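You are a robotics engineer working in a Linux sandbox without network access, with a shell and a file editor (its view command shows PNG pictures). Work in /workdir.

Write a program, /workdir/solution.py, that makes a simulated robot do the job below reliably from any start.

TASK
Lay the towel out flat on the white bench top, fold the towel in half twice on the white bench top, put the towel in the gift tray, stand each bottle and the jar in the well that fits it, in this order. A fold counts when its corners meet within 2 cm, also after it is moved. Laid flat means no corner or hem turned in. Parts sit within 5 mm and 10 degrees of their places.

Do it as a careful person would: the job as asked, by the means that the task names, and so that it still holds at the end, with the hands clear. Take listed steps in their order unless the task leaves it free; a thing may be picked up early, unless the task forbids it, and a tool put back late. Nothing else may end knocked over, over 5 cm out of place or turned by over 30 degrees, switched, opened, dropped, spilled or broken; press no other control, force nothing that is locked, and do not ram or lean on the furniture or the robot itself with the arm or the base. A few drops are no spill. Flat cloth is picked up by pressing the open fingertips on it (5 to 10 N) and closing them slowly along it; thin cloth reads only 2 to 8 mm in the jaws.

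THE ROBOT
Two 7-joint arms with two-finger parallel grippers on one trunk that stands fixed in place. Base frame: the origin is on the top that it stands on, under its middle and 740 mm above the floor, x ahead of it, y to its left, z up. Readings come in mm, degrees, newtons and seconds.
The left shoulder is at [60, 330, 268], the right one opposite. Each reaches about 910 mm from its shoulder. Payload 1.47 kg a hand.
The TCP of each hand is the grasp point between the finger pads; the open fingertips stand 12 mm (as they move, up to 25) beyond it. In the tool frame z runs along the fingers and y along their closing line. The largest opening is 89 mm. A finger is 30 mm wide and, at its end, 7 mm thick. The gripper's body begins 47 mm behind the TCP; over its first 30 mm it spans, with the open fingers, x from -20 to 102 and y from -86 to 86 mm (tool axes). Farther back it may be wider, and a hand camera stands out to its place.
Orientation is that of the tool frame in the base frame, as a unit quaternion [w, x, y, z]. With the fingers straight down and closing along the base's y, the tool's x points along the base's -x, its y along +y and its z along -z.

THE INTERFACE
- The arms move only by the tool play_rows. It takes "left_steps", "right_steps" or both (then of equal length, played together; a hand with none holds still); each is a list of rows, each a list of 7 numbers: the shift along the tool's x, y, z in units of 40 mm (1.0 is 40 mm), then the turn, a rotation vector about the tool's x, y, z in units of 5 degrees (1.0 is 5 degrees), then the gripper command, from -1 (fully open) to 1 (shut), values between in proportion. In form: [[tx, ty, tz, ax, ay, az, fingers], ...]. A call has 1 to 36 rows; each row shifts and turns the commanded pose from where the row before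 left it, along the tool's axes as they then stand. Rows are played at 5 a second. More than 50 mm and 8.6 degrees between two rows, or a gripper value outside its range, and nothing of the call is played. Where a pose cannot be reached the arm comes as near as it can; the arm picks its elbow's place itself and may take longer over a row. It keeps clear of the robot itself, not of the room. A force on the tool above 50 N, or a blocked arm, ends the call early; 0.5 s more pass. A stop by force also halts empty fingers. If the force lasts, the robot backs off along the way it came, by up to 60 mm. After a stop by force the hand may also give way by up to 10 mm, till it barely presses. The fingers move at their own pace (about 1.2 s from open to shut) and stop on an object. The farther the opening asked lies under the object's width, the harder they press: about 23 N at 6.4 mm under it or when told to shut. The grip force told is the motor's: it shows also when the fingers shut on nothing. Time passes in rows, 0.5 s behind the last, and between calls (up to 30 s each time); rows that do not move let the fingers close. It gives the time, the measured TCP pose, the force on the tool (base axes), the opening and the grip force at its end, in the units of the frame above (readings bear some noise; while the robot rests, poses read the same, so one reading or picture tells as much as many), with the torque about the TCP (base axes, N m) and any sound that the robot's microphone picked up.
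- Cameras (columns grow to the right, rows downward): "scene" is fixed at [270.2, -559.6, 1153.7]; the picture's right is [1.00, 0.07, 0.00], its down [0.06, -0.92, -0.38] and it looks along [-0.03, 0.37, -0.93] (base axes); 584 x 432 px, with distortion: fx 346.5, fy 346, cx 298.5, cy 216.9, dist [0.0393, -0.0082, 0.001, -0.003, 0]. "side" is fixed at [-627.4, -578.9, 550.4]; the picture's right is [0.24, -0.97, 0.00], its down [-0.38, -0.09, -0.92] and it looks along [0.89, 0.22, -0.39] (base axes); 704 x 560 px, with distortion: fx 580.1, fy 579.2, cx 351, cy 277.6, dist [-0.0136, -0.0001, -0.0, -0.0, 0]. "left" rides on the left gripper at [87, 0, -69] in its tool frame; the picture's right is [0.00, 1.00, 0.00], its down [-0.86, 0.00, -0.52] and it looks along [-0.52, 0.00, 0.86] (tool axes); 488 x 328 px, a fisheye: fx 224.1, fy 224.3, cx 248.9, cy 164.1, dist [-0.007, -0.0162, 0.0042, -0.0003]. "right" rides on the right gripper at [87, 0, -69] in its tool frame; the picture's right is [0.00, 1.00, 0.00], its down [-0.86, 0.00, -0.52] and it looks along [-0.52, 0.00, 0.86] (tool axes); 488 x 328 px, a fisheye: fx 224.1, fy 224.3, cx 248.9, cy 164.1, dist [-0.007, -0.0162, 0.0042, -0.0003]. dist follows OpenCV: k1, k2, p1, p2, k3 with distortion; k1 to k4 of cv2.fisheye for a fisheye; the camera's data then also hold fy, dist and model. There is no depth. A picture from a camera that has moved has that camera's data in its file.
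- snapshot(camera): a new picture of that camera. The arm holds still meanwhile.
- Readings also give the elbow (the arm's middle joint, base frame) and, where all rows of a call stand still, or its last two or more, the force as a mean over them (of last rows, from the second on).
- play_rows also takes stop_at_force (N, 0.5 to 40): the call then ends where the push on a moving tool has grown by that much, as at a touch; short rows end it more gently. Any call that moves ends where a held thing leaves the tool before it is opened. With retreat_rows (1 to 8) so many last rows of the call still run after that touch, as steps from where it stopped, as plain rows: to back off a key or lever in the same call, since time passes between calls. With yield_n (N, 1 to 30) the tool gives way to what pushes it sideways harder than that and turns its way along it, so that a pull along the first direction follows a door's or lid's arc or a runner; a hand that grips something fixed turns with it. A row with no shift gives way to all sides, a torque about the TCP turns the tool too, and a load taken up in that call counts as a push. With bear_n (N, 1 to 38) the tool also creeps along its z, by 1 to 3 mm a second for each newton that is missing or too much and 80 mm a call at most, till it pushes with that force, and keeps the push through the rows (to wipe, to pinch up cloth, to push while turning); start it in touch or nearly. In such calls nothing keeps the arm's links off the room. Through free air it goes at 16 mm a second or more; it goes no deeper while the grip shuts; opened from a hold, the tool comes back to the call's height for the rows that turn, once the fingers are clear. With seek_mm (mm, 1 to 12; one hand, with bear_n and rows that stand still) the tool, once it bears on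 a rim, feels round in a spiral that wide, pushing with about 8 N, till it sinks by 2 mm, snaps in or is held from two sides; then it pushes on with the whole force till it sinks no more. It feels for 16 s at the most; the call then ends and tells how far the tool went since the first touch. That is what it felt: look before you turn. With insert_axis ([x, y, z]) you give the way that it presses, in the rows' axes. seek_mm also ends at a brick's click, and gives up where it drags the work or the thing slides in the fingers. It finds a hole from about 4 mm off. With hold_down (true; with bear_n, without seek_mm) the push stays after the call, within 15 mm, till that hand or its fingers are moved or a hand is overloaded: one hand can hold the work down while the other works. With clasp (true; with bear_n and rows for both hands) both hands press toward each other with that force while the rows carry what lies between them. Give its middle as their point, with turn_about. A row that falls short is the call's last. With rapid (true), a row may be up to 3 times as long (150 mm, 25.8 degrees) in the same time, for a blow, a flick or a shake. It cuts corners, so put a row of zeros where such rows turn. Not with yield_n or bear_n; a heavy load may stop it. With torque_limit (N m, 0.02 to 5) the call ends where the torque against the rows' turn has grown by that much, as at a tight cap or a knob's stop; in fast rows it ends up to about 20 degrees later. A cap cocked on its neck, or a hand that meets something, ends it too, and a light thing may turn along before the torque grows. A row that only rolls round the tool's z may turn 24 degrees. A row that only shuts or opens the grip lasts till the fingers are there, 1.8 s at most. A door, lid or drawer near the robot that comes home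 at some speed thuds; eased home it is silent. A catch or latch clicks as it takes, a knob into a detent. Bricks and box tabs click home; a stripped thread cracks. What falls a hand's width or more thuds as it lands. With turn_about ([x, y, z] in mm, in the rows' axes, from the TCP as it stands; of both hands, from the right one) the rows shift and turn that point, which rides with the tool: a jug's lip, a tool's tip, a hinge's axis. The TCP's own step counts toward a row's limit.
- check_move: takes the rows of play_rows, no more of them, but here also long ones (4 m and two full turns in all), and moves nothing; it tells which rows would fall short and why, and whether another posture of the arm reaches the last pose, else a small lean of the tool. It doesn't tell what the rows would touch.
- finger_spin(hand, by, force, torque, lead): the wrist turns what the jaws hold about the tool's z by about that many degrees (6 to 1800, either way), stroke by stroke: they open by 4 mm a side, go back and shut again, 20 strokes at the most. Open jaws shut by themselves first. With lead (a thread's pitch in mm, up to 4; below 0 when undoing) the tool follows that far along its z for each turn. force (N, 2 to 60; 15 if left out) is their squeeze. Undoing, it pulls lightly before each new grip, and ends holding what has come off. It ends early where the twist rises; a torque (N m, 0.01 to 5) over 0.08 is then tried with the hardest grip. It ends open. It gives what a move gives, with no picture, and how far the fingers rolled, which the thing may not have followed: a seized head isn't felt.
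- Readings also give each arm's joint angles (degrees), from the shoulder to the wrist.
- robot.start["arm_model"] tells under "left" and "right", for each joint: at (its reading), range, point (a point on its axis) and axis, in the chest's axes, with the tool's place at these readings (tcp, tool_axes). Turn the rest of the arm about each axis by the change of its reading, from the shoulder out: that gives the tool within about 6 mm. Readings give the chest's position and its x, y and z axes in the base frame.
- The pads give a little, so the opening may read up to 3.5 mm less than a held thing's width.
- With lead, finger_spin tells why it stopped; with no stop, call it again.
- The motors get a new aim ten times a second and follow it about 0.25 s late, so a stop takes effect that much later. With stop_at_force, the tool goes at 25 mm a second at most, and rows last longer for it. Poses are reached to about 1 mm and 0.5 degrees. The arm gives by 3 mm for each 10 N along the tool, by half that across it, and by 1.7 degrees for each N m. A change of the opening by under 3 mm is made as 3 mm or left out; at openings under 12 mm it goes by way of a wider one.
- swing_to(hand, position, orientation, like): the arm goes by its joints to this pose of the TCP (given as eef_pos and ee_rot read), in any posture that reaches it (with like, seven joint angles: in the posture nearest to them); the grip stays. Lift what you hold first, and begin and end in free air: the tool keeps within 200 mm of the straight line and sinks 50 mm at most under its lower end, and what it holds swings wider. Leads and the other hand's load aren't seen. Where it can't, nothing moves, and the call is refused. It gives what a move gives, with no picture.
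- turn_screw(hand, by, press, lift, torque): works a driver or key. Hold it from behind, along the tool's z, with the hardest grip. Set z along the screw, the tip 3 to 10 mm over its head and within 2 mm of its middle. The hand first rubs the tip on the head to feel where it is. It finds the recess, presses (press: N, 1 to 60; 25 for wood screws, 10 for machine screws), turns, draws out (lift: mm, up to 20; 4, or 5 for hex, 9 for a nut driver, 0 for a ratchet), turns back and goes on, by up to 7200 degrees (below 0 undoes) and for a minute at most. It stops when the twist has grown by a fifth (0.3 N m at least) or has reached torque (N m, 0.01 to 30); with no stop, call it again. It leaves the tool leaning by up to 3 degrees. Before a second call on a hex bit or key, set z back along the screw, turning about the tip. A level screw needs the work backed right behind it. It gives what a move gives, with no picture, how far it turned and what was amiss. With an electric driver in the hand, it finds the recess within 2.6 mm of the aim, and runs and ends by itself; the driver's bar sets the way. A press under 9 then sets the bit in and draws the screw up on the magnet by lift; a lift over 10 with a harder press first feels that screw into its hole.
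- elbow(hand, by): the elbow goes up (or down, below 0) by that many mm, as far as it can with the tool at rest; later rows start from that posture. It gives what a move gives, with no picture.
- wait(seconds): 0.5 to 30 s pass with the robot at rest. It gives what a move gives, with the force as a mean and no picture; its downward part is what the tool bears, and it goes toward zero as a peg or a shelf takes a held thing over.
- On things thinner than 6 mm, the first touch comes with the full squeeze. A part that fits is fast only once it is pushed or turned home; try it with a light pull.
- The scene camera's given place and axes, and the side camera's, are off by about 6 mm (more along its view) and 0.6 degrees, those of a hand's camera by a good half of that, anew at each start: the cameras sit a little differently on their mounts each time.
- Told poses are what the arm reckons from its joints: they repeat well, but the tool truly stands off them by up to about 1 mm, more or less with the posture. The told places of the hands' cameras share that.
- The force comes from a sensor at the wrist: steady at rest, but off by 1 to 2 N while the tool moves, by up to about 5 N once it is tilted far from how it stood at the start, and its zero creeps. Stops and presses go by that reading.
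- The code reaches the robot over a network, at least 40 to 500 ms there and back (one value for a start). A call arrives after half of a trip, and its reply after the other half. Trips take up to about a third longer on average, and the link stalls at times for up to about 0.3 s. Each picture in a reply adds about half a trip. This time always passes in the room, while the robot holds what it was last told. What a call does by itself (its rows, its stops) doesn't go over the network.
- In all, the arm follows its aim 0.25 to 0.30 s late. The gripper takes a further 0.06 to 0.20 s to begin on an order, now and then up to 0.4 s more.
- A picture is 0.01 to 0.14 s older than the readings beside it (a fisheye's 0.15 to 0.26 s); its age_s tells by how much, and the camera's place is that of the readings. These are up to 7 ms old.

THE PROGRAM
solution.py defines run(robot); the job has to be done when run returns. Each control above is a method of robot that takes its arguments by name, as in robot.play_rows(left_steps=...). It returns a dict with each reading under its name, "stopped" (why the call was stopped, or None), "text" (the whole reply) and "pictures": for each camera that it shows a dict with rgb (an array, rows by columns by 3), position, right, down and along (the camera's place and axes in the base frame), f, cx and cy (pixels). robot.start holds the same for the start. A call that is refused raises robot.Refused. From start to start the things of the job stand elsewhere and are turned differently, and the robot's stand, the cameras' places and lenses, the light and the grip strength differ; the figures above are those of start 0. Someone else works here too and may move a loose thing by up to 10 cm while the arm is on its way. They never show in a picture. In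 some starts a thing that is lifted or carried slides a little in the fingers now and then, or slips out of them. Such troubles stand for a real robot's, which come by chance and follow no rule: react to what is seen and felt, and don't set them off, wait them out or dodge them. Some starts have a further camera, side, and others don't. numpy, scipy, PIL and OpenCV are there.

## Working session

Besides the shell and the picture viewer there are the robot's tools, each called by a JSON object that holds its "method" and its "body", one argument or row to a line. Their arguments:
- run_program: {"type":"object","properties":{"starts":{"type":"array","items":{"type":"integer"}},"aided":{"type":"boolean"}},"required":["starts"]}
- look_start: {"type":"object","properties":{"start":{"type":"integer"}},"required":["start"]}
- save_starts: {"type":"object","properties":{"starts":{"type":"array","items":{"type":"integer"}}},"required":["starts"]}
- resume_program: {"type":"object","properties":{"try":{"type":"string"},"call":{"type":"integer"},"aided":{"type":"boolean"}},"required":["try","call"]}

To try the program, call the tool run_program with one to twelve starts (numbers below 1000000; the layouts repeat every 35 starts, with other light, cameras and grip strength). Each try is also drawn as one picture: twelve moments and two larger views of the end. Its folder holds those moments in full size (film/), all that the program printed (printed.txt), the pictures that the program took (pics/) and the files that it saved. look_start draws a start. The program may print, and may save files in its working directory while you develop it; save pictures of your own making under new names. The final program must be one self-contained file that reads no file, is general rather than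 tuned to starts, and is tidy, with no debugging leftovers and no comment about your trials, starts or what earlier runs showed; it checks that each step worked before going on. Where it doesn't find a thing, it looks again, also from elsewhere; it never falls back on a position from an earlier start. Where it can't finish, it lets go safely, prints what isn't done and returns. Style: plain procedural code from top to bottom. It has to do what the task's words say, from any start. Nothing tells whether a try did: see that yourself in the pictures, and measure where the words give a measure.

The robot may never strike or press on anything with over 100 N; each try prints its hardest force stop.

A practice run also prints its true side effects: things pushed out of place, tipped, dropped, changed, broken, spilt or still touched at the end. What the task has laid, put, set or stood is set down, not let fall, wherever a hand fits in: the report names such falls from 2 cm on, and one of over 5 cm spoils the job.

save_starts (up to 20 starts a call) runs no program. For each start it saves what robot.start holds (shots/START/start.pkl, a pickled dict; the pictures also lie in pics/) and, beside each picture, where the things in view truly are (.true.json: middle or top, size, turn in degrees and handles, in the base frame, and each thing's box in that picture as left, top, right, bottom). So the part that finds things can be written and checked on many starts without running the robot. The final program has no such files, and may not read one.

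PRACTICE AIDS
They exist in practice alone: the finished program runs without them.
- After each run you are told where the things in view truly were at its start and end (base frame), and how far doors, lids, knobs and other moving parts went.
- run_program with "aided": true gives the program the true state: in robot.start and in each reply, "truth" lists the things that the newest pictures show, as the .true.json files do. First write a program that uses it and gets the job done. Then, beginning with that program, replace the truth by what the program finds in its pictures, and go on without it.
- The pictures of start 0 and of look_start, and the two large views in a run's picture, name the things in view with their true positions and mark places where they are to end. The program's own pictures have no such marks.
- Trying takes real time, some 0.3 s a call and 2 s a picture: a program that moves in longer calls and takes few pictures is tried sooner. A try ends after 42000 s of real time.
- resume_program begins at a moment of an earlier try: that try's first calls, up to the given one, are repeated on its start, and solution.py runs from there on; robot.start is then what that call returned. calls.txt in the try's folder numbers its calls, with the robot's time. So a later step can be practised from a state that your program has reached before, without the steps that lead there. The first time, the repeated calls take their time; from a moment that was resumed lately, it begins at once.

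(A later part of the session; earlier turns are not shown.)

```bash
cd /workdir && cat src/p0_head.py src/p6_fold.py src/p7_packet.py src/p9_run.py
```

```text
"""Lay a towel out flat, fold it twice, put it in the gift tray and stand two bottles and a jar in their wells.

Lengths are in mm and angles in degrees, in the base frame. A hand's pose is (x, y, z, yaw, pitch, roll): with pitch and
roll at zero the fingers point down and the tool's x, the side of its camera, points along yaw.
"""
import itertools

import cv2
import numpy as np
from scipy.ndimage import gaussian_filter1d, maximum_filter1d, median_filter
from scipy.optimize import least_squares
from scipy.spatial.distance import pdist
from scipy.spatial.transform import Rotation

HANDS = ("left", "right")
SIDE = {"left": 1, "right": -1}
SHOULDER = {"left": np.array([60.0, 330.0, 268.0]), "right": np.array([60.0, -330.0, 268.0])}
CAMERA_ON_TOOL = np.array([87.0, 0.0, -69.0])
WIDEST = 88.8
SAFE_Z = 170.0      # height of the TCP at which the fingers pass over everything on the bench
# Balls (x, y, z, radius in the tool frame) that enclose the fingers, the body, the wrist and the camera.
HAND_BALLS = np.array([[0, 22, 0, 24], [0, -22, 0, 24], [0, 42, -60, 40], [0, -42, -60, 40], [0, 0, -115, 56],
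                       [0, 0, -175, 52], [0, 0, -245, 62], [87, 0, -69, 33], [62, 0, -112, 25]], float)

BENCH_SIZE = (800.0, 1280.0)
BENCH_FROM_TRAY = (-40.0, 350.0)
BACK_WALL, END_WALL = 420.0, -860.0     # from the bench's middle to the walls behind it and at its right end
RAIL_DEPTH = 22.0                       # how far a rail stands out from the back wall
RAIL_HEIGHTS = (355, 395, 465, 505)     # where it comes into the way of an arm's parts, and where it is out of it again
TRAY_SHAPE = (350.0, 205.0, 1.0)
TRAY_HEIGHT, TRAY_FLOOR = 26.0, 5.0
TRAY_SIDE, RIM_INSIDE = 102.5, 96.5     # across the tray, from its middle to its rim's outer and inner faces
BAY_ALONG, BAY_END = -32.0, 105.0       # along the tray, from its middle to the towel bay's middle and far end
WELLS_ALONG, WELL_PLAY = 140.0, 2.0
# Shapes are (length, width, corner radius). The skirt is the cap's height and colour its colour; shade is that of
# the body and its label; grip is the height at which the TCP takes the container.
CONTAINERS = {
    "conditioner bottle": {"body": (32, 32, 16), "cap": (24, 24, 12), "height": 88, "skirt": 16, "grip": 56,
                           "colour": "teal", "shade": "olive or teal"},
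    "jar": {"body": (46, 46, 23), "cap": (46, 46, 23), "height": 46, "skirt": 12, "grip": 49,
            "colour": "teal", "shade": "cream"},
    "shampoo bottle": {"body": (38, 26, 3), "cap": (36, 24, 9), "height": 102, "skirt": 18, "grip": 74,
                       "colour": "purple", "shade": "black or purple"}}
TOWEL_LONG, TOWEL_SHORT = 440.0, 272.0
TOWEL_DIAGONAL = float(np.hypot(TOWEL_LONG, TOWEL_SHORT))

# What the program knows so far: the robot, its newest readings, the openings asked for and the places found.
known = {}


class Trouble(Exception):
    """A step that cannot be done."""


# ---------------------------------------------------------------- plane geometry

def wrap(angle):
    return (angle + 180) % 360 - 180


def unit(v):
    return v / (np.linalg.norm(v) + 1e-9)


def heading(v):
    return float(np.degrees(np.arctan2(v[1], v[0])))


def direction(angle):
    return np.array([np.cos(np.radians(angle)), np.sin(np.radians(angle))])


def to_base(frame, along, across):
    """A point given in a frame (x, y, angle), in the base frame."""
    return np.asarray(frame[:2]) + np.multiply.outer(along, direction(frame[2])) \
        + np.multiply.outer(across, direction(frame[2] + 90))


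def to_frame(frame, points):
    d = np.asarray(points)[..., :2] - frame[:2]
    return d @ direction(frame[2]), d @ direction(frame[2] + 90)


# ---------------------------------------------------------------- the first fold
# The towel is lifted by its long middle line and laid down as a strip, open side toward the robot. The strip's right
# end comes to lean against the tray's rim, where it can be taken by its faces for the second fold.

CREASE_INSET = 20.0     # how far inside the cloth's edge a hand takes the crease
TILT = 35.0
SKEW = 8.0              # the turn of the jaws at the pinch, which keeps the far right corner from arching
OVERHANG = 19.0         # how far beyond the rim's inner face the strip's end is held when it is let go


def measure_towel(towel):
    """A towel's outline, corrected by a view from the opposite side, which cancels the camera's offset on its mount."""
    yaws = [pose_of(towel["hand"])[3] + 180 + turn for turn in (0, 20, -20)]
    pic = look_down(towel["centre"], towel["picture"]["position"][2], yaws, [towel["hand"]])[1]
    other = towel_in(pic, towel["centre"])
    if other is None or np.linalg.norm(other["centre"] - towel["centre"]) > 25:
        return None
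    return towel["outline"] + ((other["centre"] - towel["centre"]) / 2 if other["whole"] else 0)


def middle_line(outline):
    """The frame and the length of the line that joins the middles of the towel's short edges."""
    axis, ends = long_axis(outline), []
    for end in (1, -1):
        corners = [outline[(outline @ (end * direction(axis) + direction(axis + side))).argmax()] for side in (90, -90)]
        ends.append(outline[np.linalg.norm(outline - np.mean(corners, axis=0), axis=1).argmin()])
    return np.array([*np.mean(ends, axis=0), heading(ends[0] - ends[1]) - 90]), np.linalg.norm(ends[0] - ends[1])


def on_crease(frame, along, z, hold, tilt=0.0):
    """Poses of both hands on a line across a frame: wrists splayed apart, fingers tilted toward the far side."""
    poses = side_by_side(frame, along - 25 * np.sin(np.radians(tilt)), hold["span"], z, hold["yaws"])
    for hand in HANDS:
        sense = np.sin(np.radians(hold["yaws"][hand]))
        poses[hand][4:] = -hold["splay"] * SIDE[hand] * sense, -tilt * sense
        poses[hand][:2] += SIDE[hand] * 25 * np.sin(np.radians(hold["splay"])) * direction(frame[2] + 90)
    return poses


def drawn_back(p, distance, upward=0.0):
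    """A pose moved back along its fingers, and along its closing line toward the upper finger."""
    axes = tool_axes(p[3:])
    return np.array([*(p[:3] - distance * axes[:, 2] + upward * np.sign(axes[2, 1]) * axes[:, 1]), *p[3:]])


def crease_holds(frame, span):
    """The ways in which two hands can take the ends of the line across a frame's middle."""
    for flip, splay, *cameras in itertools.product((0, 180), (0, 8, 16, -8, -16), (90, -90), (-90, 90)):
        turned = np.array([*frame[:2], wrap(frame[2] + flip)])
        if abs(turned[2]) < 115:
            yaws = {hand: unwound(hand, to_base(turned, 0, SIDE[hand] * span / 2), turned[2] + yaw) - turned[2]
                    for hand, yaw in zip(HANDS, cameras)}
            yield {"frame": turned, "span": span, "splay": splay, "yaws": yaws}


def folding_way(hold, target):
    """Lift the crease until both halves hang, carry it to the target, lay the halves down together and draw back.

    The hems first sweep the bench almost level, which turns them all the same way. The hands' tilt takes up the
    length by which the upper half would otherwise overhang the lower. The right hand stays higher by the rim.
    """
    half = TOWEL_SHORT / 2
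    steps = ((half + 50, half + 54, 10), (half + 50, half + 34, 24), (half - 30, half - 14, 24), (25, 48, 24),
             (0, TOUCH_Z + 7, 24))
    down = []
    for back, z, higher in steps:
        down.append(on_crease(target, half / 2 - back - 20, z, hold, -TILT))
        down[-1]["right"][2] += higher
    clear = {hand: drawn_back(p, 50, 10) for hand, p in down[-1].items()}
    return joined([on_crease(hold["frame"], 0, half + 65, hold), *down, clear, on_crease(target, half / 2, 160, hold)])


def plan_first_fold(outline):
    """The hold and the way that fold a flat towel onto the rim, or None if the hands cannot do it from there."""
    frame, length = middle_line(outline)
    tray, plans = known["tray"], []
    for hold in crease_holds(frame, length - 2 * CREASE_INSET):
        taking = way_margin(joined([on_crease(hold["frame"], 0, TOUCH_Z, hold)]))
        for along in range(-60, 61, 15) if taking > 0 else ():
            target = np.array([*to_base(tray, along, RIM_INSIDE - OVERHANG + length / 2), tray[2]])
            way = folding_way(hold, target)
            margin = min(taking, way_margin(way))
            plans.append((min(margin, 20) - abs(hold["splay"]) / 3 - abs(along + 30) / 15, margin, hold, way))
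    best = max(plans, key=lambda plan: plan[0], default=None)
    return best[2:] if best and best[1] > 0 else None


def open_over_lower_finger(hands, gap):
    """Open tilted hands so that the lower finger stays where it is."""
    wider = {hand: np.array([0.3, 0.6, 1, 1, 1]) * (gap - gap_of(hand)) for hand in hands}
    play({hand: np.array([drawn_back(pose_of(hand), 0, more / 2) for more in wider[hand]]) for hand in hands},
         {hand: gap_of(hand) + wider[hand] for hand in hands})


def look_from_right(point, height, z):
    """The towel's outline at the height z, seen by the right hand from above a point, as (along, across) the tray."""
    pic = look_down(point, height, [known["tray"][2]], ["right"])[1]
    if to_frame(known["tray"], point)[1] < 150:
        follow_tray(pic)
    towel = towel_in(pic, point, 450, z)
    return np.empty((0, 2)) if towel is None else np.column_stack(to_frame(known["tray"], towel["outline"]))


def strip_is_even(outline):
    """Whether an outline, in the tray's frame, is that of a towel whose long edges lie on each other."""
    if not len(outline) or abs(np.ptp(outline[:, 1]) - TOWEL_LONG) > 35:
        return False
    stations = outline[:, 1].max() - np.arange(20, 300, 20)
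    widths = [np.ptp(outline[abs(outline[:, 1] - station) < 3, 0]) for station in stations]
    return TOWEL_SHORT / 2 - 12 < min(widths) and max(widths) < TOWEL_SHORT / 2 + 11


def fold_first(hold, way):
    """Fold the flat towel into a strip. Returns how far along the tray it lies, or None if it came out wrong."""
    grips = on_crease(hold["frame"], 0, TOUCH_Z + 6, hold)
    if not pinch({hand: grip + [0, 0, 0, SKEW, 0, 0] for hand, grip in grips.items()}, 50):
        return put_down(HANDS)
    go({hand: way[hand][:2] + way[hand][2:3] * 4 for hand in HANDS}, step=28)
    go({hand: way[hand][3:6] for hand in HANDS}, step=48)
    open_over_lower_finger(HANDS, 24)
    go({hand: way[hand][6:] for hand in HANDS}, step=25)
    middle = (way["left"][-1][:2] + way["right"][-1][:2]) / 2 - TOWEL_SHORT / 4 * direction(known["tray"][2])
    outline = look_from_right(middle, 400, 6.0)
    return outline[:, 0].mean() if strip_is_even(outline) else None
# ---------------------------------------------------------------- the second fold

LEAD = (-2.0, 8.0)      # how far the upper half is laid beyond the lower, as the bend and the tray's rim draw it back
END_HELD = (67.0, -17.0)    # where the fingertips hold the strip's end, from its open corner
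GATHER_GAP = 80.0
TIPS_BEYOND = 15.5      # how far the fingertips stand beyond the TCP at that opening


def in_tray(along, across, turn):
    return np.array([*to_base(known["tray"], along, across), known["tray"][2] + turn])


def jaws_at(along, across, z, tilt=0.0):
    """The right hand's pose with its shut fingertips at a point in the tray's frame, tilted to point to the right."""
    tray, lean = known["tray"], np.radians(tilt)
    return pose(to_base(tray, along, across + 25 * np.sin(lean)), z + 25 * np.cos(lean), tray[2], 0, -tilt)


def press_and_slide(frames, z):
    """Rest the open right fingertips lightly on the cloth, at the height z, and slide it through these frames."""
    way = [pose(frame, z + TIPS_BEYOND, frame[2]) for frame in frames]
    way = [p + [0, 0, 0, unwound("right", way[-1], way[-1][3]) - way[-1][3], 0, 0] for p in way]
    travel({"right": at_height(way[0], 130)}, {"right": GATHER_GAP}, 130)
    go({"right": [at_height(way[0], way[0][2] + 25)]})
    go({"right": way[:1] + way + way[-1:] * 2 + [at_height(way[-1], way[-1][2] + 20)]}, step=8)
    go({"right": [at_height(way[-1], 150)]})


def end_on_rim(along):
    """Slide the strip until its end stands up against the rim. Returns how far along the tray it lies, or None."""
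    for _ in range(5):
        outline = look_from_right(to_base(known["tray"], along + 30, RIM_INSIDE - 10), 320, TRAY_HEIGHT + 10)
        sides = outline[abs(outline[:, 1] - RIM_INSIDE - 40) < 10, 0]
        if not len(sides) or np.ptp(sides) < 100:
            return None
        along = (sides.min() + sides.max()) / 2 + 1.5
        overhang = RIM_INSIDE - np.median(outline[(abs(outline[:, 0] - along) < 20) & (outline[:, 1] < 200), 1])
        if overhang < 13:
            return along if overhang > -12 else None
        press_and_slide([in_tray(along, 300 + shift, 90) for shift in (0, overhang - 11)], 9)
    return None


def take_end(along):
    """Close the fingers on the strip's upright end, just above the rim. True if both layers are held."""
    grip = jaws_at(along, TRAY_SIDE + 1, TRAY_HEIGHT + 3)
    travel({"right": at_height(grip, 130)}, {"right": 64}, 130)
    go({"right": [grip]}, step=20)
    play({"right": np.tile(grip, (16, 1))}, {"right": np.concatenate([np.linspace(64, 0, 11), np.zeros(5)])})
    if gap_of("right") > 3.8:
        return True
    let_go(["right"])
    return False


def landing_way(along, across, tilt):
    """The way down that lays the strip's held end at a point in the tray's frame, and the way out from under it."""
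    down = [jaws_at(along, across - back, z, tilt + more) for back, z, more in
            ((190, 205, 30), (100, 125, 20), (45, 70, 10), (15, 38, 0), (0, 24, 0))]
    out = [drawn_back(down[-1], 20, -2), drawn_back(down[-1], 45, -2)]
    return down, out + [jaws_at(along, across, 130)]


def plan_landing(along, far_end):
    """How near to the tray the strip's far end has to be drawn for the hand to reach it, and the hand's tilt there."""
    options = [(across, tilt) for across in np.arange(far_end, 345, -15) for tilt in (40, 30, 20)]
    return max(options, key=lambda option: 20 * min(way_margin({"right": sum(landing_way(along, *option), [])}), 12)
               + option[0] + 6 * option[1])


def fold_second(along):
    """Turn the strip's right end over onto its left end. Returns the packet's rough middle, or None if that failed."""
    for _ in range(3):
        along = end_on_rim(along)
        if along is None:
            return None
        if take_end(along):
            break
    else:
        return None
    far_end, tilt = plan_landing(along, RIM_INSIDE + TOWEL_LONG - 30)
    lift = [jaws_at(along, RIM_INSIDE + 15, 70), jaws_at(along, min(RIM_INSIDE + 50, far_end - 300), 125)]
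    go({"right": lift + [jaws_at(along, far_end - back, 205) for back in (315, 264, 230, 230)]}, step=25)
    towel = towel_in(picture("right"), to_base(known["tray"], along, far_end - 60), 200, 6.0)
    if towel is None or not holding(["right"]):
        return put_down(["right"])
    outline = np.column_stack(to_frame(known["tray"], towel["outline"]))
    outline = outline[outline[:, 1] > outline[:, 1].max() - 40]
    tip = outline[(outline @ [-1, 1]).argmax()] + END_HELD + LEAD
    down, out = landing_way(*tip, tilt)
    go({"right": down[:2]}, step=25)
    go({"right": down[2:]}, step=15)
    open_over_lower_finger(["right"], 20)
    go({"right": out[:2]}, step=12)
    go({"right": out[2:]}, step=30)
    return to_base(known["tray"], tip[0], tip[1] - TOWEL_LONG / 4)


# ---------------------------------------------------------------- putting the towel in the tray
# The layers of a packet shift if it hangs. So it is drawn low over the rim by its closed corner, with all its free
# edges trailing, and is then turned in the bay. A packet's frame points to its hems; its open side is on the left.

GATHER_INSET = 44.0     # how far from both creases the packet is gathered
BULGE = 2.0             # how far the creases' bulge moves the middle of a packet's outline from the cloth's own middle
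PACKET_TOP = 22.0       # the height to which the fingertips press the packet in the tray


def look_at_packet(point, toward, z, slack=13):
    """The frame of the twice folded towel near a point, or None if its outline is not a packet's, within a slack.

    The frame points to the end that lies in the direction toward.
    """
    for _ in range(3):
        pic = look_down(point, 330, [toward + turn for turn in (90, -90)], ["right"])[1]
        towel = towel_in(pic, point, 330, z)
        if towel is None or towel["whole"] and np.linalg.norm(towel["centre"] - point) < 40:
            break
        point = towel["centre"]
    if towel is None:
        return None
    if to_frame(known["tray"], point)[1] < TRAY_SIDE:
        follow_tray(pic)
    middle, sides, _ = cv2.minAreaRect(towel["outline"].astype(np.float32))
    centre = (middle + towel["centre"]) / 2
    misfit = abs(np.sort(sides) - [TOWEL_SHORT / 2 + 5, TOWEL_LONG / 2]).max()
    neat = misfit < slack and towel["area"] > 0.7 * np.prod(sides)
    return np.array([*centre, toward + wrap(2 * (long_axis(towel["outline"]) - toward)) / 2]) if neat else None


def gather(grip):
    """Press the open fingertips on several layers of cloth and close them slowly. True if all layers are held."""
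    travel({"right": at_height(grip, 130)}, {"right": GATHER_GAP}, 130)
    go({"right": [at_height(grip, 60)]})
    move({"right": [grip]}, step=10)
    openings = np.concatenate([np.full(4, GATHER_GAP), np.linspace(GATHER_GAP, 0, 14), np.zeros(2)])
    play({"right": np.tile(pose_of("right"), (len(openings), 1))}, {"right": openings}, bear_n=7)
    return gap_of("right") > 11


def smooth_out():
    """Spread the fingers again, pressing lightly, which flattens what they gathered, and lift them."""
    wide = GATHER_GAP - 4
    openings = np.concatenate([np.zeros(3), np.linspace(gap_of("right"), wide, 12), np.full(2, wide)])
    play({"right": np.tile(pose_of("right"), (len(openings), 1))}, {"right": openings}, bear_n=5)
    go({"right": [at_height(pose_of("right"), 150)]}, step=20)


def draw_into_tray(packet):
    """Draw the packet over the rim until it lies aslant in the bay. True if it was held to the end."""
    point = to_base(packet, GATHER_INSET - TOWEL_LONG / 4, GATHER_INSET - TOWEL_SHORT / 4 - 2)
    if not gather(pose(point, 36, unwound("right", point, packet[2] - 135))):
        smooth_out()
        return False
    held, goal = pose_of("right"), to_base(known["tray"], -48, -30)
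    run, turn = np.linalg.norm(goal - held[:2]), unwound("right", goal, heading(goal - held[:2]) + 20) - held[3]
    steps = (run - 27, 35, 0.15), (run - 67, 50, 0.4), (92, 50, 0.85), (17, 30, 1), (0, 10, 1)
    go({"right": [pose(goal + left * unit(held[:2] - goal), held[2] + lift, held[3] + part * turn)
                  for left, lift, part in steps]}, step=15)
    kept = gap_of("right") > 8
    smooth_out()
    return kept


def centre_in_bay(allowances):
    """Slide the packet toward the bay's middle, once for each allowance that it exceeds. Returns its frame, or None."""
    for allowed in (*allowances, np.inf):
        packet = look_at_packet(in_tray(BAY_ALONG, 0, 0)[:2], known["tray"][2], PACKET_TOP, 18)
        goal = in_tray(BAY_ALONG - BULGE, -BULGE, 0)
        if packet is None or max(np.linalg.norm(packet[:2] - goal[:2]), abs(packet[2] - goal[2]) / 2.5) < allowed:
            return packet
        press_and_slide([packet, goal], PACKET_TOP)


def turn_in_tray():
    """Turn the packet until its hems face the wells and slide it to the bay's middle. Returns its frame, or None."""
    packet = look_at_packet(in_tray(BAY_ALONG, 35, 0)[:2], known["tray"][2] + 55, PACKET_TOP + 8, 30)
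    if packet is None:
        return None
    press_and_slide([packet - [0, 0, 90], in_tray(BAY_ALONG - BULGE, -BULGE, -93)], PACKET_TOP)
    return centre_in_bay((1.5, 1.5, 2, 2.5, 3))


def towel_still_in_place():
    return centre_in_bay((4, 2, 3)) is not None


def stagger_in(pic, packet, z):
    """How far apart a packet's corners are: those that stand out in its outline and the top one, found by its hems."""
    towel, top = towel_in(pic, to_base(packet, TOWEL_LONG / 4, TOWEL_SHORT / 4), 110, z), []
    if towel is None:
        return np.inf
    outline, light = np.column_stack(to_frame(packet, towel["outline"])), np.log(balanced(pic).sum(-1) + 0.1)
    tips, depths = [outline[(outline @ direction(angle)).argmax()] for angle in (45, 20, 70)], np.arange(0, 45, 0.5)
    for k, inward in enumerate(-np.eye(2)):
        hem = outline[(abs(tips[0][1 - k] - outline[:, 1 - k] - 35) < 17) & (abs(tips[0][k] - outline[:, k]) < 25)]
        if len(hem) < 10:
            return np.inf
        lines = hem[:, None] + depths[:, None] * inward
        profile = sample(pic, light, to_base(packet, lines[..., 0], lines[..., 1]), z).mean(0)
        step = gaussian_filter1d(np.gradient(profile) - median_filter(np.gradient(profile), 25), 2)
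        top.append(hem[:, k].mean() - depths[(step > 0.01) & (step == maximum_filter1d(step, 9))].max(initial=0))
    return pdist([top, *tips]).max()


def corners_meet(packet, z):
    """Whether a packet's layers end together at its open corner, seen from close above it."""
    corner = to_base(packet, TOWEL_LONG / 4, TOWEL_SHORT / 4)
    return stagger_in(look_down(corner, 210, [packet[2] + turn for turn in (135, -45)], ["right"])[1], packet, z) < 17


def pack_towel():
    """Lay the towel flat, fold it twice and put it in the tray. True if every step came out right."""
    along = fold_first(*lay_flat())
    point = None if along is None else fold_second(along)
    for _ in range(3):
        packet = None if point is None else look_at_packet(point, known["tray"][2] + 90, 15.0)
        if packet is None or not corners_meet(packet, 22.0):
            return False
        if draw_into_tray(packet):
            packet = turn_in_tray()
            return packet is not None and corners_meet(packet, 27.0)
    return False
# ---------------------------------------------------------------- the job

def clear_hands():
    """Set down whatever the hands still hold, and park them. Returns what went wrong, or None."""
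    try:
        for hand in HANDS:
            if gap_of(hand) > known["gap"][hand] + 1.2:
                move({hand: [at_height(pose_of(hand), TOUCH_Z + 8)]}, step=10, stop_at_force=4)
                set_fingers({hand: min(gap_of(hand) + 30, WIDEST)}, 4)
        make_room(30)
        move({hand: [raised(hand, pose_of(hand), SAFE_Z)] for hand in HANDS}, step=25)
        travel({})
    except (Trouble, known["robot"].Refused) as trouble:
        return str(trouble)
    return None


def see_through(step, tries):
    """Repeat a step until it has worked, clearing the hands after any trouble. Returns what went wrong, or None."""
    for _ in range(tries):
        try:
            if step():
                return None
            problem = "it did not come out right"
        except (Trouble, ValueError, known["robot"].Refused) as trouble:
            problem = str(trouble)
            clear_hands()
    return problem


def run(robot):
    known.clear()
    known.update(robot=robot, reading=robot.start, arms=robot.start["arm_model"], gap=dict.fromkeys(HANDS, WIDEST),
                 places={}, mount={}, missed=[], containers={})
    steps = [("finding the tray", survey, 2), ("folding the towel into the tray", pack_towel, 6),
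             ("standing the bottles and the jar in their wells", stand_containers, 3),
             ("keeping the towel folded and in its place", towel_still_in_place, 2)]
    for k, (_, step, tries) in enumerate(steps):
        problem = see_through(step, tries)
        if problem:
            print(f"Not done: {'; '.join(later[0] for later in steps[k:])} ({problem}).")
            break
    problem = clear_hands()
    if problem:
        print(f"The hands could not be parked ({problem}).")
```

```bash
cd /workdir && ls runs/135_start620 runs/135_start620/film; ls runs/135_start620/pics | wc -l; ls tools; python3 tools/leadstat.py 100 106 107 120 127 134 2>&1 | tail -90 | cut -c1-150
```

```text
runs/135_start620:
calls.txt
film
film.png
pics
printed.txt
solution.py

runs/135_start620/film:
00_0s.png
01_39s.png
02_90s.png
03_155s.png
04_254s.png
05_399s.png
06_507s.png
07_697s.png
08_862s.png
09_1064s.png
10_1130s.png
11_1305s.png
188
batch.sh
bow.py
brief.sh
calls.py
centre.py
centre2.py
clog.sh
common.py
cover.py
covmap.py
crop1.py
crops.py
cv.py
elb.py
endview.py
feas3.py
flatc.py
flatc2.py
fore.py
fore2.py
fore3.py
fuzz.py
fuzz2.py
held.py
ikfit.py
last.sh
leadstat.py
leanview.py
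lyfp.py
lyingc.py
mkknown.py
mont.py
obsview.py
off.py
pics.py
pinchv.py
plans.py
rail.py
raw.py
stag.py
stag2.py
sub.py
summ.py
summ2.py
sweep.py
sweep1.py
tilt.py
vplane.py
106_start131 b 8.9 [[0, 6, 5], [6, 12, 9], [-6, 10, 23]] h 13 3d 26
106_start131 t 10.8 [[0, -2, 5], [1, -2, 11], [-12, -2, 23]] h 13 3d 26
107_start144 b 18.0 [[12, 5, 5], [14, 11, 17], [17, -6, 17]] h 18 3d 25
107_start144 b 20.1 [[14, 5, 5], [13, 14, 16], [17, -8, 21]] h 22 3d 28
107_start144 b 8.0 [[8, 0, 5], [16, 8, 17], [5, 3, 20]] h 18 3d 25
107_start144 t 12.3 [[1, -6, 5], [3, -6, 16], [-11, -9, 17]] h 14 3d 22
107_start150 b 9.5 [[4, 6, 5], [9, 17, 9], [-2, 11, 17]] h 19 3d 21
107_start150 t 14.2 [[2, -3, 6], [4, -1, 11], [-10, -6, 18]] h 15 3d 21
107_start152 b 9.0 [[4, 7, 4], [11, 13, 8], [1, 13, 17]] h 17 3d 21
107_start152 t 18.5 [[-4, -3, 6], [-5, -3, 12], [-17, -6, 18]] h 18 3d 25
107_start152 b 11.2 [[3, 5, 4], [-2, 12, 9], [-5, 8, 16]] h 12 3d 19
107_start152 t 10.1 [[0, -2, 5], [-1, 0, 11], [-11, -1, 18]] h 11 3d 21
107_start157 b 8.2 [[3, 4, 6], [7, 12, 11], [-2, 11, 19]] h 14 3d 22
107_start157 t 13.9 [[0, -1, 6], [2, 0, 11], [-9, -3, 19]] h 11 3d 21
107_start159 b 5.7 [[4, 6, 4], [5, 11, 9], [-3, 10, 23]] h 12 3d 25
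107_start159 t 11.4 [[1, -3, 5], [0, -4, 11], [-12, -7, 24]] h 14 3d 28
107_start160 b 6.2 [[3, 4, 5], [4, 11, 18], [-1, 10, 23]] h 12 3d 25
107_start160 t 23.9 [[-5, -5, 7], [-10, -10, 20], [-21, -12, 25]] h 24 3d 35
107_start160 b 5.4 [[8, 6, 4], [7, 10, 18], [6, 7, 23]] h 12 3d 25
107_start160 t 7.3 [[1, -3, 6], [-2, -6, 20], [-8, -8, 24]] h 11 3d 27
107_start162 b 5.7 [[7, -1, 3], [11, 5, 5], [6, 5, 18]] h 12 3d 20
107_start162 t 10.0 [[1, -6, 6], [4, -4, 10], [-5, -6, 20]] h 9 3d 21
107_start163 b 6.5 [[3, -1, 4], [8, 2, 8], [2, 1, 17]] h 8 3d 17
107_start163 t 10.3 [[0, -5, 5], [3, -7, 10], [-7, -10, 19]] h 12 3d 23
107_start164 b 7.9 [[1, -5, 5], [7, -1, 9], [-3, -1, 16]] h 10 3d 16
107_start164 t 13.9 [[4, -9, 4], [6, -10, 10], [-6, -11, 17]] h 13 3d 21
107_start168 b 8.8 [[8, 1, 6], [12, 7, 11], [3, 7, 17]] h 14 3d 19
107_start168 t 11.7 [[6, -11, 7], [7, -10, 13], [-3, -13, 18]] h 13 3d 22
107_start169 b 8.6 [[0, 4, 6], [7, 12, 9], [-4, 7, 18]] h 14 3d 20
107_start169 t 13.5 [[0, -3, 6], [3, -1, 11], [-9, -3, 18]] h 12 3d 20
107_start170 b 6.1 [[9, 7, 4], [13, 14, 6], [6, 15, 18]] h 19 3d 24
107_start170 t 14.1 [[-2, -3, 6], [-2, 0, 11], [-15, -5, 20]] h 16 3d 25
120_start314 b 6.2 [[0, 2, 5], [10, 5, 10], [1, 3, 22]] h 11 3d 22
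120_start314 t 13.6 [[1, -4, 6], [7, -8, 11], [-8, -10, 22]] h 15 3d 25
120_start324 b 9.3 [[1, -1, 6], [5, 2, 11], [-5, 6, 19]] h 11 3d 21
120_start324 t 10.2 [[0, -6, 7], [2, -8, 13], [-10, -8, 20]] h 13 3d 24
120_start349 b 7.5 [[2, 2, 5], [9, 6, 6], [2, 1, 22]] h 11 3d 22
120_start349 t 14.3 [[-2, -5, 5], [1, -6, 11], [-11, -14, 23]] h 18 3d 29
120_start375 b 7.7 [[5, 3, 5], [11, 13, 10], [2, 7, 18]] h 17 3d 20
120_start375 t 13.4 [[-1, -3, 6], [1, -1, 12], [-13, -7, 19]] h 15 3d 24
127_start419 b 6.7 [[5, 1, 5], [13, 9, 12], [3, 9, 17]] h 16 3d 20
127_start419 t 13.7 [[1, -6, 5], [5, -6, 11], [-10, -4, 15]] h 15 3d 18
127_start422 b 4.8 [[13, -10, 4], [14, -2, 10], [12, -7, 16]] h 16 3d 21
127_start422 t 20.7 [[11, -14, 4], [10, -14, 11], [6, -21, 16]] h 22 3d 27
127_start422 b 9.3 [[1, 4, 6], [8, 11, 12], [-2, 9, 19]] h 14 3d 21
127_start422 t 10.5 [[-1, -3, 8], [1, 0, 14], [-10, 0, 19]] h 11 3d 21
127_start429 b 8.2 [[5, 9, 4], [12, 8, 8], [1, 5, 19]] h 14 3d 20
127_start429 t 15.9 [[4, -1, 5], [9, -7, 9], [-7, -11, 19]] h 16 3d 23
127_start433 b 8.7 [[-6, 7, 1], [0, 14, 10], [-11, 10, 17]] h 15 3d 23
127_start433 t 17.3 [[-5, -1, 6], [-4, -1, 12], [-17, -3, 17]] h 17 3d 24
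127_start433 b 5.2 [[5, 4, 5], [4, 11, 9], [-2, 7, 19]] h 12 3d 20
127_start433 t 15.8 [[-3, -3, 6], [-5, 0, 11], [-16, -2, 20]] h 16 3d 26
127_start441 b 12.5 [[-2, 10, 6], [9, 13, 14], [-8, 13, 17]] h 17 3d 23
127_start441 t 15.3 [[-4, -2, 5], [0, -3, 14], [-16, -2, 16]] h 16 3d 23
127_start454 b 11.9 [[7, -4, 2], [4, 6, 12], [-2, 2, 20]] h 11 3d 21
127_start454 t 15.3 [[6, -9, 0], [0, -7, 9], [-9, -11, 18]] h 15 3d 24
134_start429 b 3.1 [[3, 3, 8], [13, 7, 14], [7, 5, 20]] h 15 3d 22
134_start429 t 11.5 [[3, -6, 8], [8, -8, 16], [-4, -10, 22]] h 12 3d 24
134_start446 b 5.9 [[6, 2, 4], [10, 7, 11], [3, 6, 22]] h 12 3d 23
134_start446 t 9.9 [[2, -5, 6], [1, -6, 12], [-8, -9, 22]] h 12 3d 25
134_start454 b 7.2 [[5, 0, 4], [10, 7, 14], [0, 3, 17]] h 12 3d 19
134_start454 t 12.9 [[-1, -5, 8], [2, -7, 18], [-12, -8, 19]] h 14 3d 24
134_start581 b 6.4 [[2, 1, 6], [8, 9, 12], [-1, 5, 17]] h 12 3d 18
134_start581 t 11.0 [[0, -4, 6], [4, -5, 12], [-6, -5, 17]] h 10 3d 19
bench 43 
 [[ 4.6  2.1  4.6]
 [ 9.   8.7 10.8]
 [ 1.5  5.5 18.8]] 
 [[4.1 4.5 1.7]
 [3.9 4.5 3.3]
 [5.8 5.7 2.8]]
-4 ['11.4/3', '11.9/3', '12.8/6', '14.0/8', '15.6/14', '17.2/23']
-2 ['11.6/3', '12.2/3', '13.2/5', '14.5/12', '16.0/15', '17.6/26']
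0 ['12.3/3', '13.0/6', '14.0/9', '15.3/14', '16.7/19', '18.3/29']
2 ['13.5/8', '14.2/10', '15.2/13', '16.3/16', '17.7/24', '19.2/34']
4 ['15.0/13', '15.7/16', '16.5/18', '17.7/23', '19.0/32', '20.4/37']
6 ['16.7/18', '17.3/20', '18.1/25', '19.1/33', '20.3/37', '21.7/38']
tray 41 
 [[ 0.9 -5.   5.6]
 [ 2.1 -4.9 12.4]
 [-9.1 -7.4 19.4]] 
 [[3.5 3.2 1.8]
 [4.4 4.1 2.7]
 [5.5 5.  2.8]]
-4 ['18.6/25', '17.6/18', '16.7/17', '16.1/14', '15.9/13', '16.1/14']
-2 ['17.2/19', '16.1/16', '15.2/11', '14.7/9', '14.5/9', '14.6/10']
0 ['16.0/16', '14.9/7', '14.2/7', '13.7/5', '13.6/5', '13.7/4']
2 ['15.2/7', '14.2/5', '13.6/4', '13.2/3', '13.1/3', '13.2/3']
4 ['14.9/8', '14.0/5', '13.4/4', '13.1/4', '12.9/3', '12.9/3']
6 ['15.0/10', '14.2/7', '13.6/4', '13.2/4', '13.1/3', '13.1/2']
```

View /workdir/runs/135_start620/film.png

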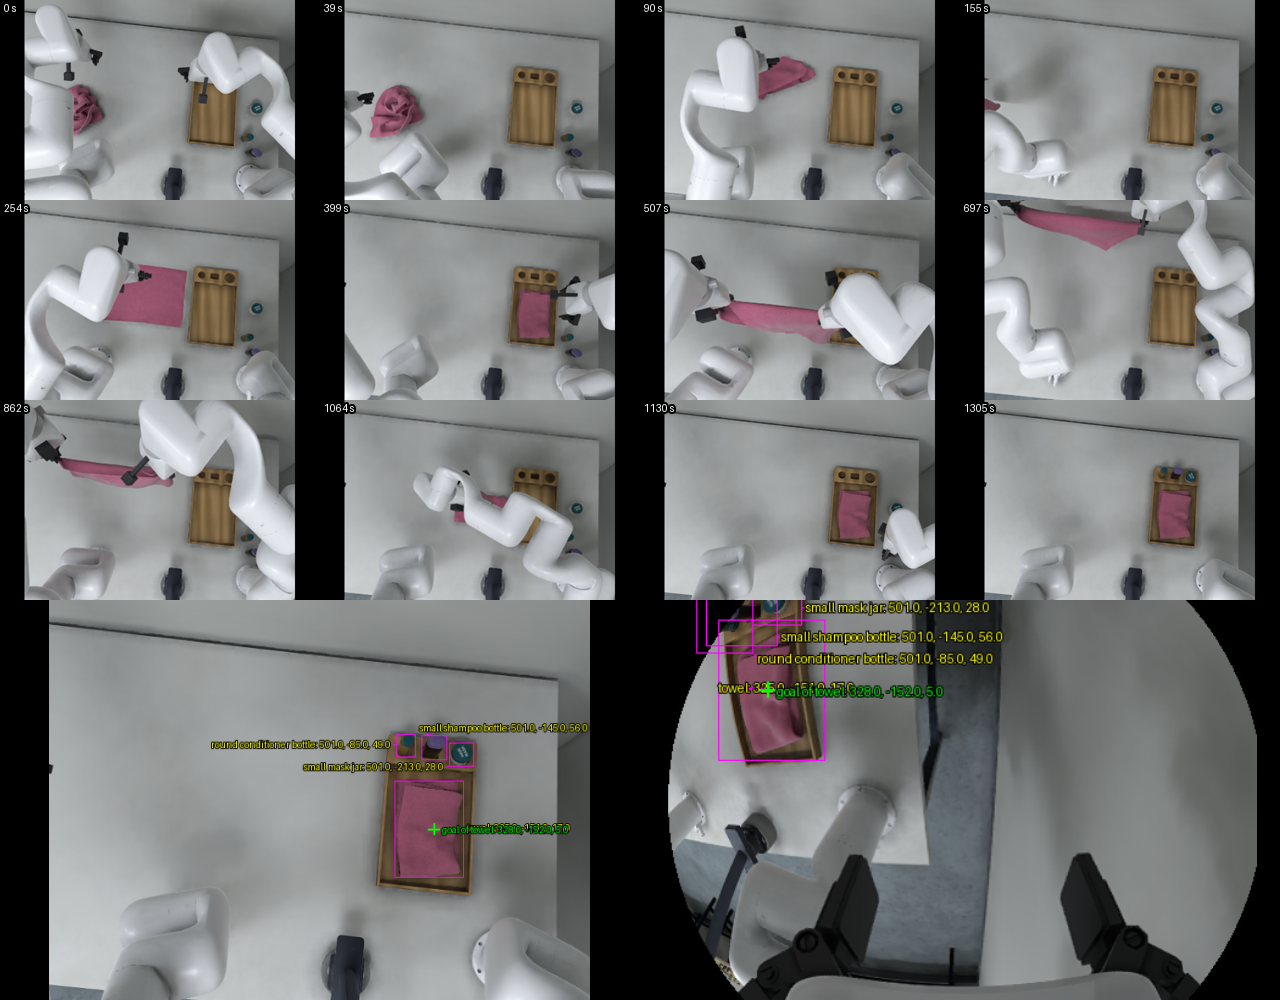

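```bash
cd /workdir && cat tools/stag2.py tools/common.py | head -80; tail -100 runs/135_start620/calls.txt | cut -c1-90 | grep -n snapshot | head -40; ls runs/135_start620/pics | tail -70 | grep png | tr '\n' ' '
```

```text
exec(open('/workdir/tools/common.py').read())
def new(pic, packet, z):
    towel, top = towel_in(pic, to_base(packet, TOWEL_LONG / 4, TOWEL_SHORT / 4), 110, z), []
    outline, light = np.column_stack(to_frame(packet, towel["outline"])), np.log(balanced(pic).sum(-1) + 0.1)
    corner, depths = outline[outline.sum(1).argmax()], np.arange(0, 45, 0.5)
    for k, inward in enumerate(-np.eye(2)):
        hem = outline[(abs(corner[1 - k] - outline[:, 1 - k] - W0) < W1) & (abs(corner[k] - outline[:, k]) < 25)]
        lines = hem[:, None] + depths[:, None] * inward
        profile = sample(pic, light, to_base(packet, lines[..., 0], lines[..., 1]), z).mean(0)
        step = gaussian_filter1d(np.gradient(profile) - median_filter(np.gradient(profile), 25), 2)
        top.append(hem[:,k].mean()-depths[(step > 0.01) & (step == maximum_filter1d(step, 9))].max(initial=0))
    tips=np.array([top,*(outline[(outline@direction(a)).argmax()] for a in (20,45,70))])
    return np.linalg.norm(tips[:,None]-tips,axis=-1).max(),tips
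ims=[];R=[]
for d in sys.argv[1:]:
    for o in load(d):
        if o['tag']=='corner' and o['truth'] and 'packet' in o:
            pic,P,z=o['cam'],o['packet'],o['z']; c=np.array(o['truth']['own_corners']); c=c[np.argsort(c[:,2])]; true=np.linalg.norm(c[:,None,:2]-c[:,:2],axis=-1).max()
            old=stagger_in(pic,P,z); W0,W1=35,17; n1,tips=new(pic,P,z); W0,W1=28,12; n2,tips=new(pic,P,z); R.append((true,old,n1,n2))
            C=np.column_stack(to_frame(P,c)); m=C.mean(0)-12; g=grid(m,40,0.4); im=np.clip(sample(pic,balanced(pic),to_base(P,g[...,0],g[...,1]),z)*260,0,255).astype(np.uint8)[:200,:200].copy()
            for k,q in enumerate(C): cv2.circle(im,tuple(np.int32((q-m+40)/0.4).tolist()),2,(255,255,0) if k==3 else (0,255,255),-1)
            for k,q in enumerate(tips): cv2.drawMarker(im,tuple(np.int32((q-m+40)/0.4).tolist()),(0,0,0) if k else (0,0,255),0,7)
            cv2.putText(im,'%s t%.0f %.0f %.0f %.0f'%(d[5:].replace('start',''),*R[-1]),(2,12),0,0.42,(255,255,255),1); ims.append(im)
R=np.array(R); print((R[:,1:]-R[:,:1]).mean(0),(R[:,1:]-R[:,:1]).std(0)); sheet(ims,8)
import pickle,glob,sys,ast,numpy as np
exec('\n'.join(open(f).read() for f in sorted(glob.glob('/workdir/src/p*.py'))))
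np.set_printoptions(suppress=True,precision=1,linewidth=200)
def load(d):
    try: f=open(d+'/obs.pkl','rb')
    except OSError: return
    while True:
        try: o=pickle.load(f)
        except Exception: break
        if isinstance(o,list): yield from o
        else: yield o
def sheet(ims,cols,out='view/a.png'):
    h,w=ims[0].shape[:2]; S=np.zeros((h*((len(ims)+cols-1)//cols),w*cols,3),np.uint8)
    for k,im in enumerate(ims): S[h*(k//cols):h*(k//cols+1),w*(k%cols):w*(k%cols+1)]=im
    cv2.imwrite(out,S[...,::-1])
7:427 1151.8 s snapshot
11:431 1159.8 s snapshot
14:434 1166.8 s snapshot
16:436 1169.0 s snapshot
22:442 1180.4 s snapshot
25:445 1184.2 s snapshot
27:447 1188.0 s snapshot
33:453 1196.1 s snapshot
37:457 1202.5 s snapshot
40:460 1208.7 s snapshot
42:462 1211.2 s snapshot
48:468 1223.3 s snapshot
51:471 1227.5 s snapshot
53:473 1230.7 s snapshot
61:481 1241.6 s snapshot
65:485 1249.5 s snapshot
73:493 1264.1 s snapshot
75:495 1265.5 s snapshot
79:499 1269.6 s snapshot
83:503 1276.8 s snapshot
86:506 1282.3 s snapshot
88:508 1284.5 s snapshot
94:514 1296.0 s snapshot
96:516 1298.3 s snapshot
98:518 1300.4 s snapshot
457_scene.png 459_right.png 462_right.png 463_scene.png 465_right.png 467_right.png 468_scene.png 470_right.png 472_right.png 474_right.png 481_right.png 485_right.png 488_right.png 490_right.png 496_right.png 499_right.png 501_right.png 508_right.png 512_right.png 515_right.png 517_right.png 523_right.png 526_right.png 528_right.png 536_right.png 540_right.png 549_right.png 551_right.png 555_right.png 559_right.png 562_right.png 564_right.png 570_right.png 572_right.png 574_right.png 
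```

```bash
cd /workdir && cat src/p2_vision.py src/p3_towel_vision.py
```

```text
# ---------------------------------------------------------------- pictures

def camera_axes(pic):
    return np.column_stack([pic["right"], pic["down"], pic["along"]])


def remounted(pic, offset):
    """A picture whose camera is shifted and turned by an offset, given along and about its own axes."""
    axes = camera_axes(pic)
    right, down, along = (axes @ Rotation.from_rotvec(offset[3:], degrees=True).as_matrix()).T
    return {**pic, "position": pic["position"] + axes @ offset[:3], "right": right, "down": down, "along": along}


def picture(camera):
    pic = known["robot"].snapshot(camera=camera)["pictures"][camera]
    return remounted(pic, known["mount"].get(camera, np.zeros(6)))


def project(pic, points):
    d = np.asarray(points, float) - pic["position"]
    x, y, z, k = d @ pic["right"], d @ pic["down"], d @ pic["along"], pic["dist"]
    if pic["model"] == "fisheye":
        r = np.hypot(x, y) + 1e-9
        theta = np.arctan2(r, z)
        t2 = np.minimum(theta, 1.5) ** 2
        scale = theta * (1 + t2 * (k[0] + t2 * (k[1] + t2 * (k[2] + t2 * k[3])))) / r
        u, v = x * scale, y * scale
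    else:
        x, y = (np.clip(c / np.maximum(z, 1e-3), -1.4, 1.4) for c in (x, y))
        r2 = x * x + y * y
        scale = 1 + r2 * (k[0] + r2 * (k[1] + r2 * k[4]))
        u = x * scale + 2 * k[2] * x * y + k[3] * (r2 + 2 * x * x)
        v = y * scale + k[2] * (r2 + 2 * y * y) + 2 * k[3] * x * y
    return np.stack([u * pic["f"] + pic["cx"], v * pic["fy"] + pic["cy"]], -1)


def sample(pic, image, points, z):
    """The values that an image of this camera shows at points (rows by columns by 2) of a level plane."""
    uv = project(pic, np.concatenate([points, np.full(points.shape[:-1] + (1,), z)], -1)).astype(np.float32)
    return cv2.remap(image, uv[..., 0], uv[..., 1], cv2.INTER_LINEAR)


def grid(centre, half, mm):
    ticks = np.arange(-half, half + mm / 2, mm)
    return np.stack(np.meshgrid(centre[0] + ticks, centre[1] + ticks), -1)


def unhidden(pic):
    """1 where a picture shows the room, 0 on a fisheye's dark rim and on the hand's own open fingers."""
    v, u = np.indices(pic["rgb"].shape[:2])
    seen = (u > 1) & (v > 1) & (u < u.max() - 1) & (v < v.max() - 1)
    if pic["model"] == "fisheye":
        x, y = (u - pic["cx"]) / pic["f"], (v - pic["cy"]) / pic["f"]
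        seen &= (np.hypot(x, y) < 1.0) & ((y < 0.09) | ((abs(x) < 0.25) & (y < 0.48)))
    return seen.astype(np.float32)


def balanced(pic):
    """The picture's colours, scaled so that the white bench reads 1."""
    rgb = pic["rgb"].astype(np.float32)
    pixels = rgb[unhidden(pic) > 0][::5]
    pale = pixels[np.ptp(pixels, axis=1) < 0.25 * pixels.max(1)]
    light = pale.sum(1)
    return rgb / np.median(pale[light >= np.percentile(light, 50)], axis=0)


def view_pose(hand, point, height, yaw):
    """The pose that holds the camera over a point, with that point in the middle of the picture's free part."""
    p = pose(point, height, unwound(hand, point, yaw), 15)
    p[:3] -= tool_axes(p[3:]) @ CAMERA_ON_TOOL
    return p


def look_down(point, height, yaws, hands=HANDS):
    """Take a picture from above a point, with the hand and the yaw that get there best. Returns hand and picture."""
    options = []
    for hand, yaw, back in itertools.product(hands, yaws, (0, 50, 100, 150)):
        over = point + back * unit(np.array([380.0, 0.0]) - point)
        goal = view_pose(hand, over, height, yaw)
        margin = way_margin({hand: [goal]})
        now = pose_of(hand)
        effort = np.linalg.norm(goal[:2] - now[:2]) / 5 + abs(goal[3] - now[3])
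        options.append((20 * min(margin, 10) - 4 * back - effort, hand, goal))
    _, hand, goal = max(options, key=lambda option: option[0])
    travel({hand: goal}, {hand: WIDEST})
    pic = picture(hand)
    for arm in HANDS:
        unwind(arm)
    return hand, pic


# ---------------------------------------------------------------- seeing the towel

def resampled(contour):
    """A closed contour with one point a millimetre, running counter-clockwise."""
    if cv2.contourArea(contour.astype(np.float32), True) < 0:
        contour = contour[::-1]
    closed = np.vstack([contour, contour[:1]])
    run = np.concatenate([[0], np.cumsum(np.linalg.norm(np.diff(closed, axis=0), axis=1))])
    at = np.arange(0, run[-1], 1.0)
    return np.column_stack([np.interp(at, run, closed[:, 0]), np.interp(at, run, closed[:, 1])])


def towel_in(pic, centre, half=380, z=3.0, mm=1.0):
    """The towel's outline on a level plane, or None where the picture does not show it."""
    points = grid(centre, half, mm)
    top = sample(pic, balanced(pic), points, z)
    seen = sample(pic, unhidden(pic), points, z) > 0.99
    red, green, blue = np.moveaxis(cv2.GaussianBlur(top, (0, 0), 1.0), -1, 0)
    pink = (red + blue) / 2 - green
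    sure = (pink > 0.2 * (red + green + blue + 0.2) / 3) & (red > blue) & (blue > 0.9 * green) & seen
    count, labels, stats, _ = cv2.connectedComponentsWithStats(sure.astype(np.uint8))
    if count < 2 or stats[1:, cv2.CC_STAT_AREA].max() * mm * mm < 3000:
        return None
    sure = (labels == 1 + stats[1:, cv2.CC_STAT_AREA].argmax()).astype(np.uint8)
    inner = cv2.erode(sure, np.ones((7, 7), np.uint8)).astype(np.float32)
    weight = cv2.GaussianBlur(inner, (0, 0), 6)
    level = cv2.GaussianBlur(pink * inner, (0, 0), 6) / np.maximum(weight, 1e-4)
    mask = ((pink > level / 2) & (weight > 0.003) & seen | (inner > 0)).astype(np.uint8)
    contour = max(cv2.findContours(mask, cv2.RETR_EXTERNAL, cv2.CHAIN_APPROX_NONE)[0], key=cv2.contourArea)[:, 0]
    open_view = cv2.erode(seen.astype(np.uint8), np.ones((7, 7), np.uint8), borderValue=0)
    outline = resampled(points[0, 0] + mm * contour.astype(float))
    return {"outline": outline, "area": cv2.contourArea(outline.astype(np.float32)), "picture": pic,
            "centre": points[mask > 0].mean(0), "whole": open_view[contour[:, 1], contour[:, 0]].all()}


def fitted_line(points):
    middle = points.mean(0)
    way = np.linalg.svd(points - middle, full_matrices=False)[2][0]
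    return middle, way * np.sign(way @ (points[-1] - points[0]))


def crossing(line_a, line_b):
    (p, u), (q, v) = line_a, line_b
    return p + u * np.linalg.lstsq(np.column_stack([u, -v]), q - p, rcond=None)[0][0]


def straight_run(outline, start, sense):
    """How far the outline runs straight on from a corner, and its direction there."""
    length = 20
    for longer in range(30, min(len(outline) // 2, 520), 10):
        points = outline[(start + sense * np.arange(5, longer)) % len(outline)]
        middle, way = fitted_line(points)
        if abs((points - middle) @ [-way[1], way[0]]).max() > 1.5 + 0.015 * longer:
            break
        length = longer
    return length, fitted_line(outline[(start + sense * np.arange(5, min(length, 50))) % len(outline)]), \
        outline[(start + sense * length) % len(outline)]


def shadow_beside(pic, grey, tip, way, outward, length):
    """How much darker the bench is just outside an edge than farther off: a crease throws a shadow, a hem hardly."""
    along = tip + np.arange(8, min(length, 50), 3)[:, None] * way
    profile = np.median(sample(pic, grey, along[:, None] + np.arange(5, 24, 2)[:, None] * outward, 0.0), axis=0)
    return max(0.0, 1 - profile[:2].mean() / max(profile[3:].max(), 1e-3))


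def corners_of(towel):
    """The outline's pointed places, each with how much it looks like one of the towel's own corners (0 to 1)."""
    outline, pic = towel["outline"], towel["picture"]
    grey = balanced(pic)[..., 1].copy()
    ahead, behind = np.roll(outline, -16, 0) - outline, outline - np.roll(outline, 16, 0)
    bend = wrap(np.degrees(np.arctan2(ahead[:, 1], ahead[:, 0]) - np.arctan2(behind[:, 1], behind[:, 0])))
    peaks = (bend > 35) & (bend >= np.max([np.roll(bend, k) for k in range(-14, 15)], axis=0))
    corners = []
    for i in np.nonzero(peaks)[0]:
        runs = [straight_run(outline, i, sense) for sense in (1, -1)]
        ways = [line[1] for _, line, _ in runs]
        angle = wrap(heading(ways[1]) - heading(ways[0]))
        if not 0 < angle < 150:
            continue
        tip = crossing(runs[0][1], runs[1][1])
        blunt = np.linalg.norm(outline - tip, axis=1).min()
        if blunt > 7:
            tip = outline[i]
        shadow = max(shadow_beside(pic, grey, tip, way, direction(heading(way) - 90 * sense), run[0])
                     for way, run, sense in zip(ways, runs, (1, -1)))
        shortest = min(run[0] for run in runs)
        flaws = np.array([(angle - 90) / 22, max(shadow - 0.1, 0) / 0.08, max(blunt - 3, 0) / 4])
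        likeness = np.exp(-flaws @ flaws) * min(1.0, 0.4 + shortest / 80)
        corners.append({"tip": tip, "inward": heading(ways[0] + ways[1]), "angle": angle, "shadow": shadow,
                        "likeness": likeness, "edges": [(run[0], unit(run[2] - tip)) for run in runs]})
    return corners


def long_axis(outline):
    (_, _), (width, height), angle = cv2.minAreaRect(outline.astype(np.float32))
    return angle if width > height else angle + 90


def search_towel():
    """A rough outline of the towel, from the fixed camera or else from the hands'."""
    middle = known["bench"][:2]
    towel = towel_in(picture("scene"), middle, 760, mm=2.0)
    if towel is None:
        travel({})
        towel = towel_in(picture("scene"), middle, 760, mm=2.0)
    for y in (0, 300, -300):
        if towel is None:
            towel = towel_in(look_down(np.array([350.0, y]), 520, (0,))[1], middle, 760, mm=2.0)
    if towel is None:
        raise Trouble("the towel is not to be seen")
    return towel


def look_at_towel(centre=None, axis=90.0, height=490):
    """The towel's whole outline, seen from right above it."""
    towel = None
    for _ in range(4):
        if centre is None:
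            rough = search_towel()
            centre, axis = rough["centre"], long_axis(rough["outline"])
        hand, pic = look_down(centre, height, (axis + 90, axis - 90))
        towel = towel_in(pic, centre)
        if towel is not None and towel["whole"]:
            break
        centre, axis = (None, axis) if towel is None else (towel["centre"], long_axis(towel["outline"]))
        height += 25
    if towel is None:
        raise Trouble("the towel is not to be seen")
    return {**towel, "hand": hand}
```

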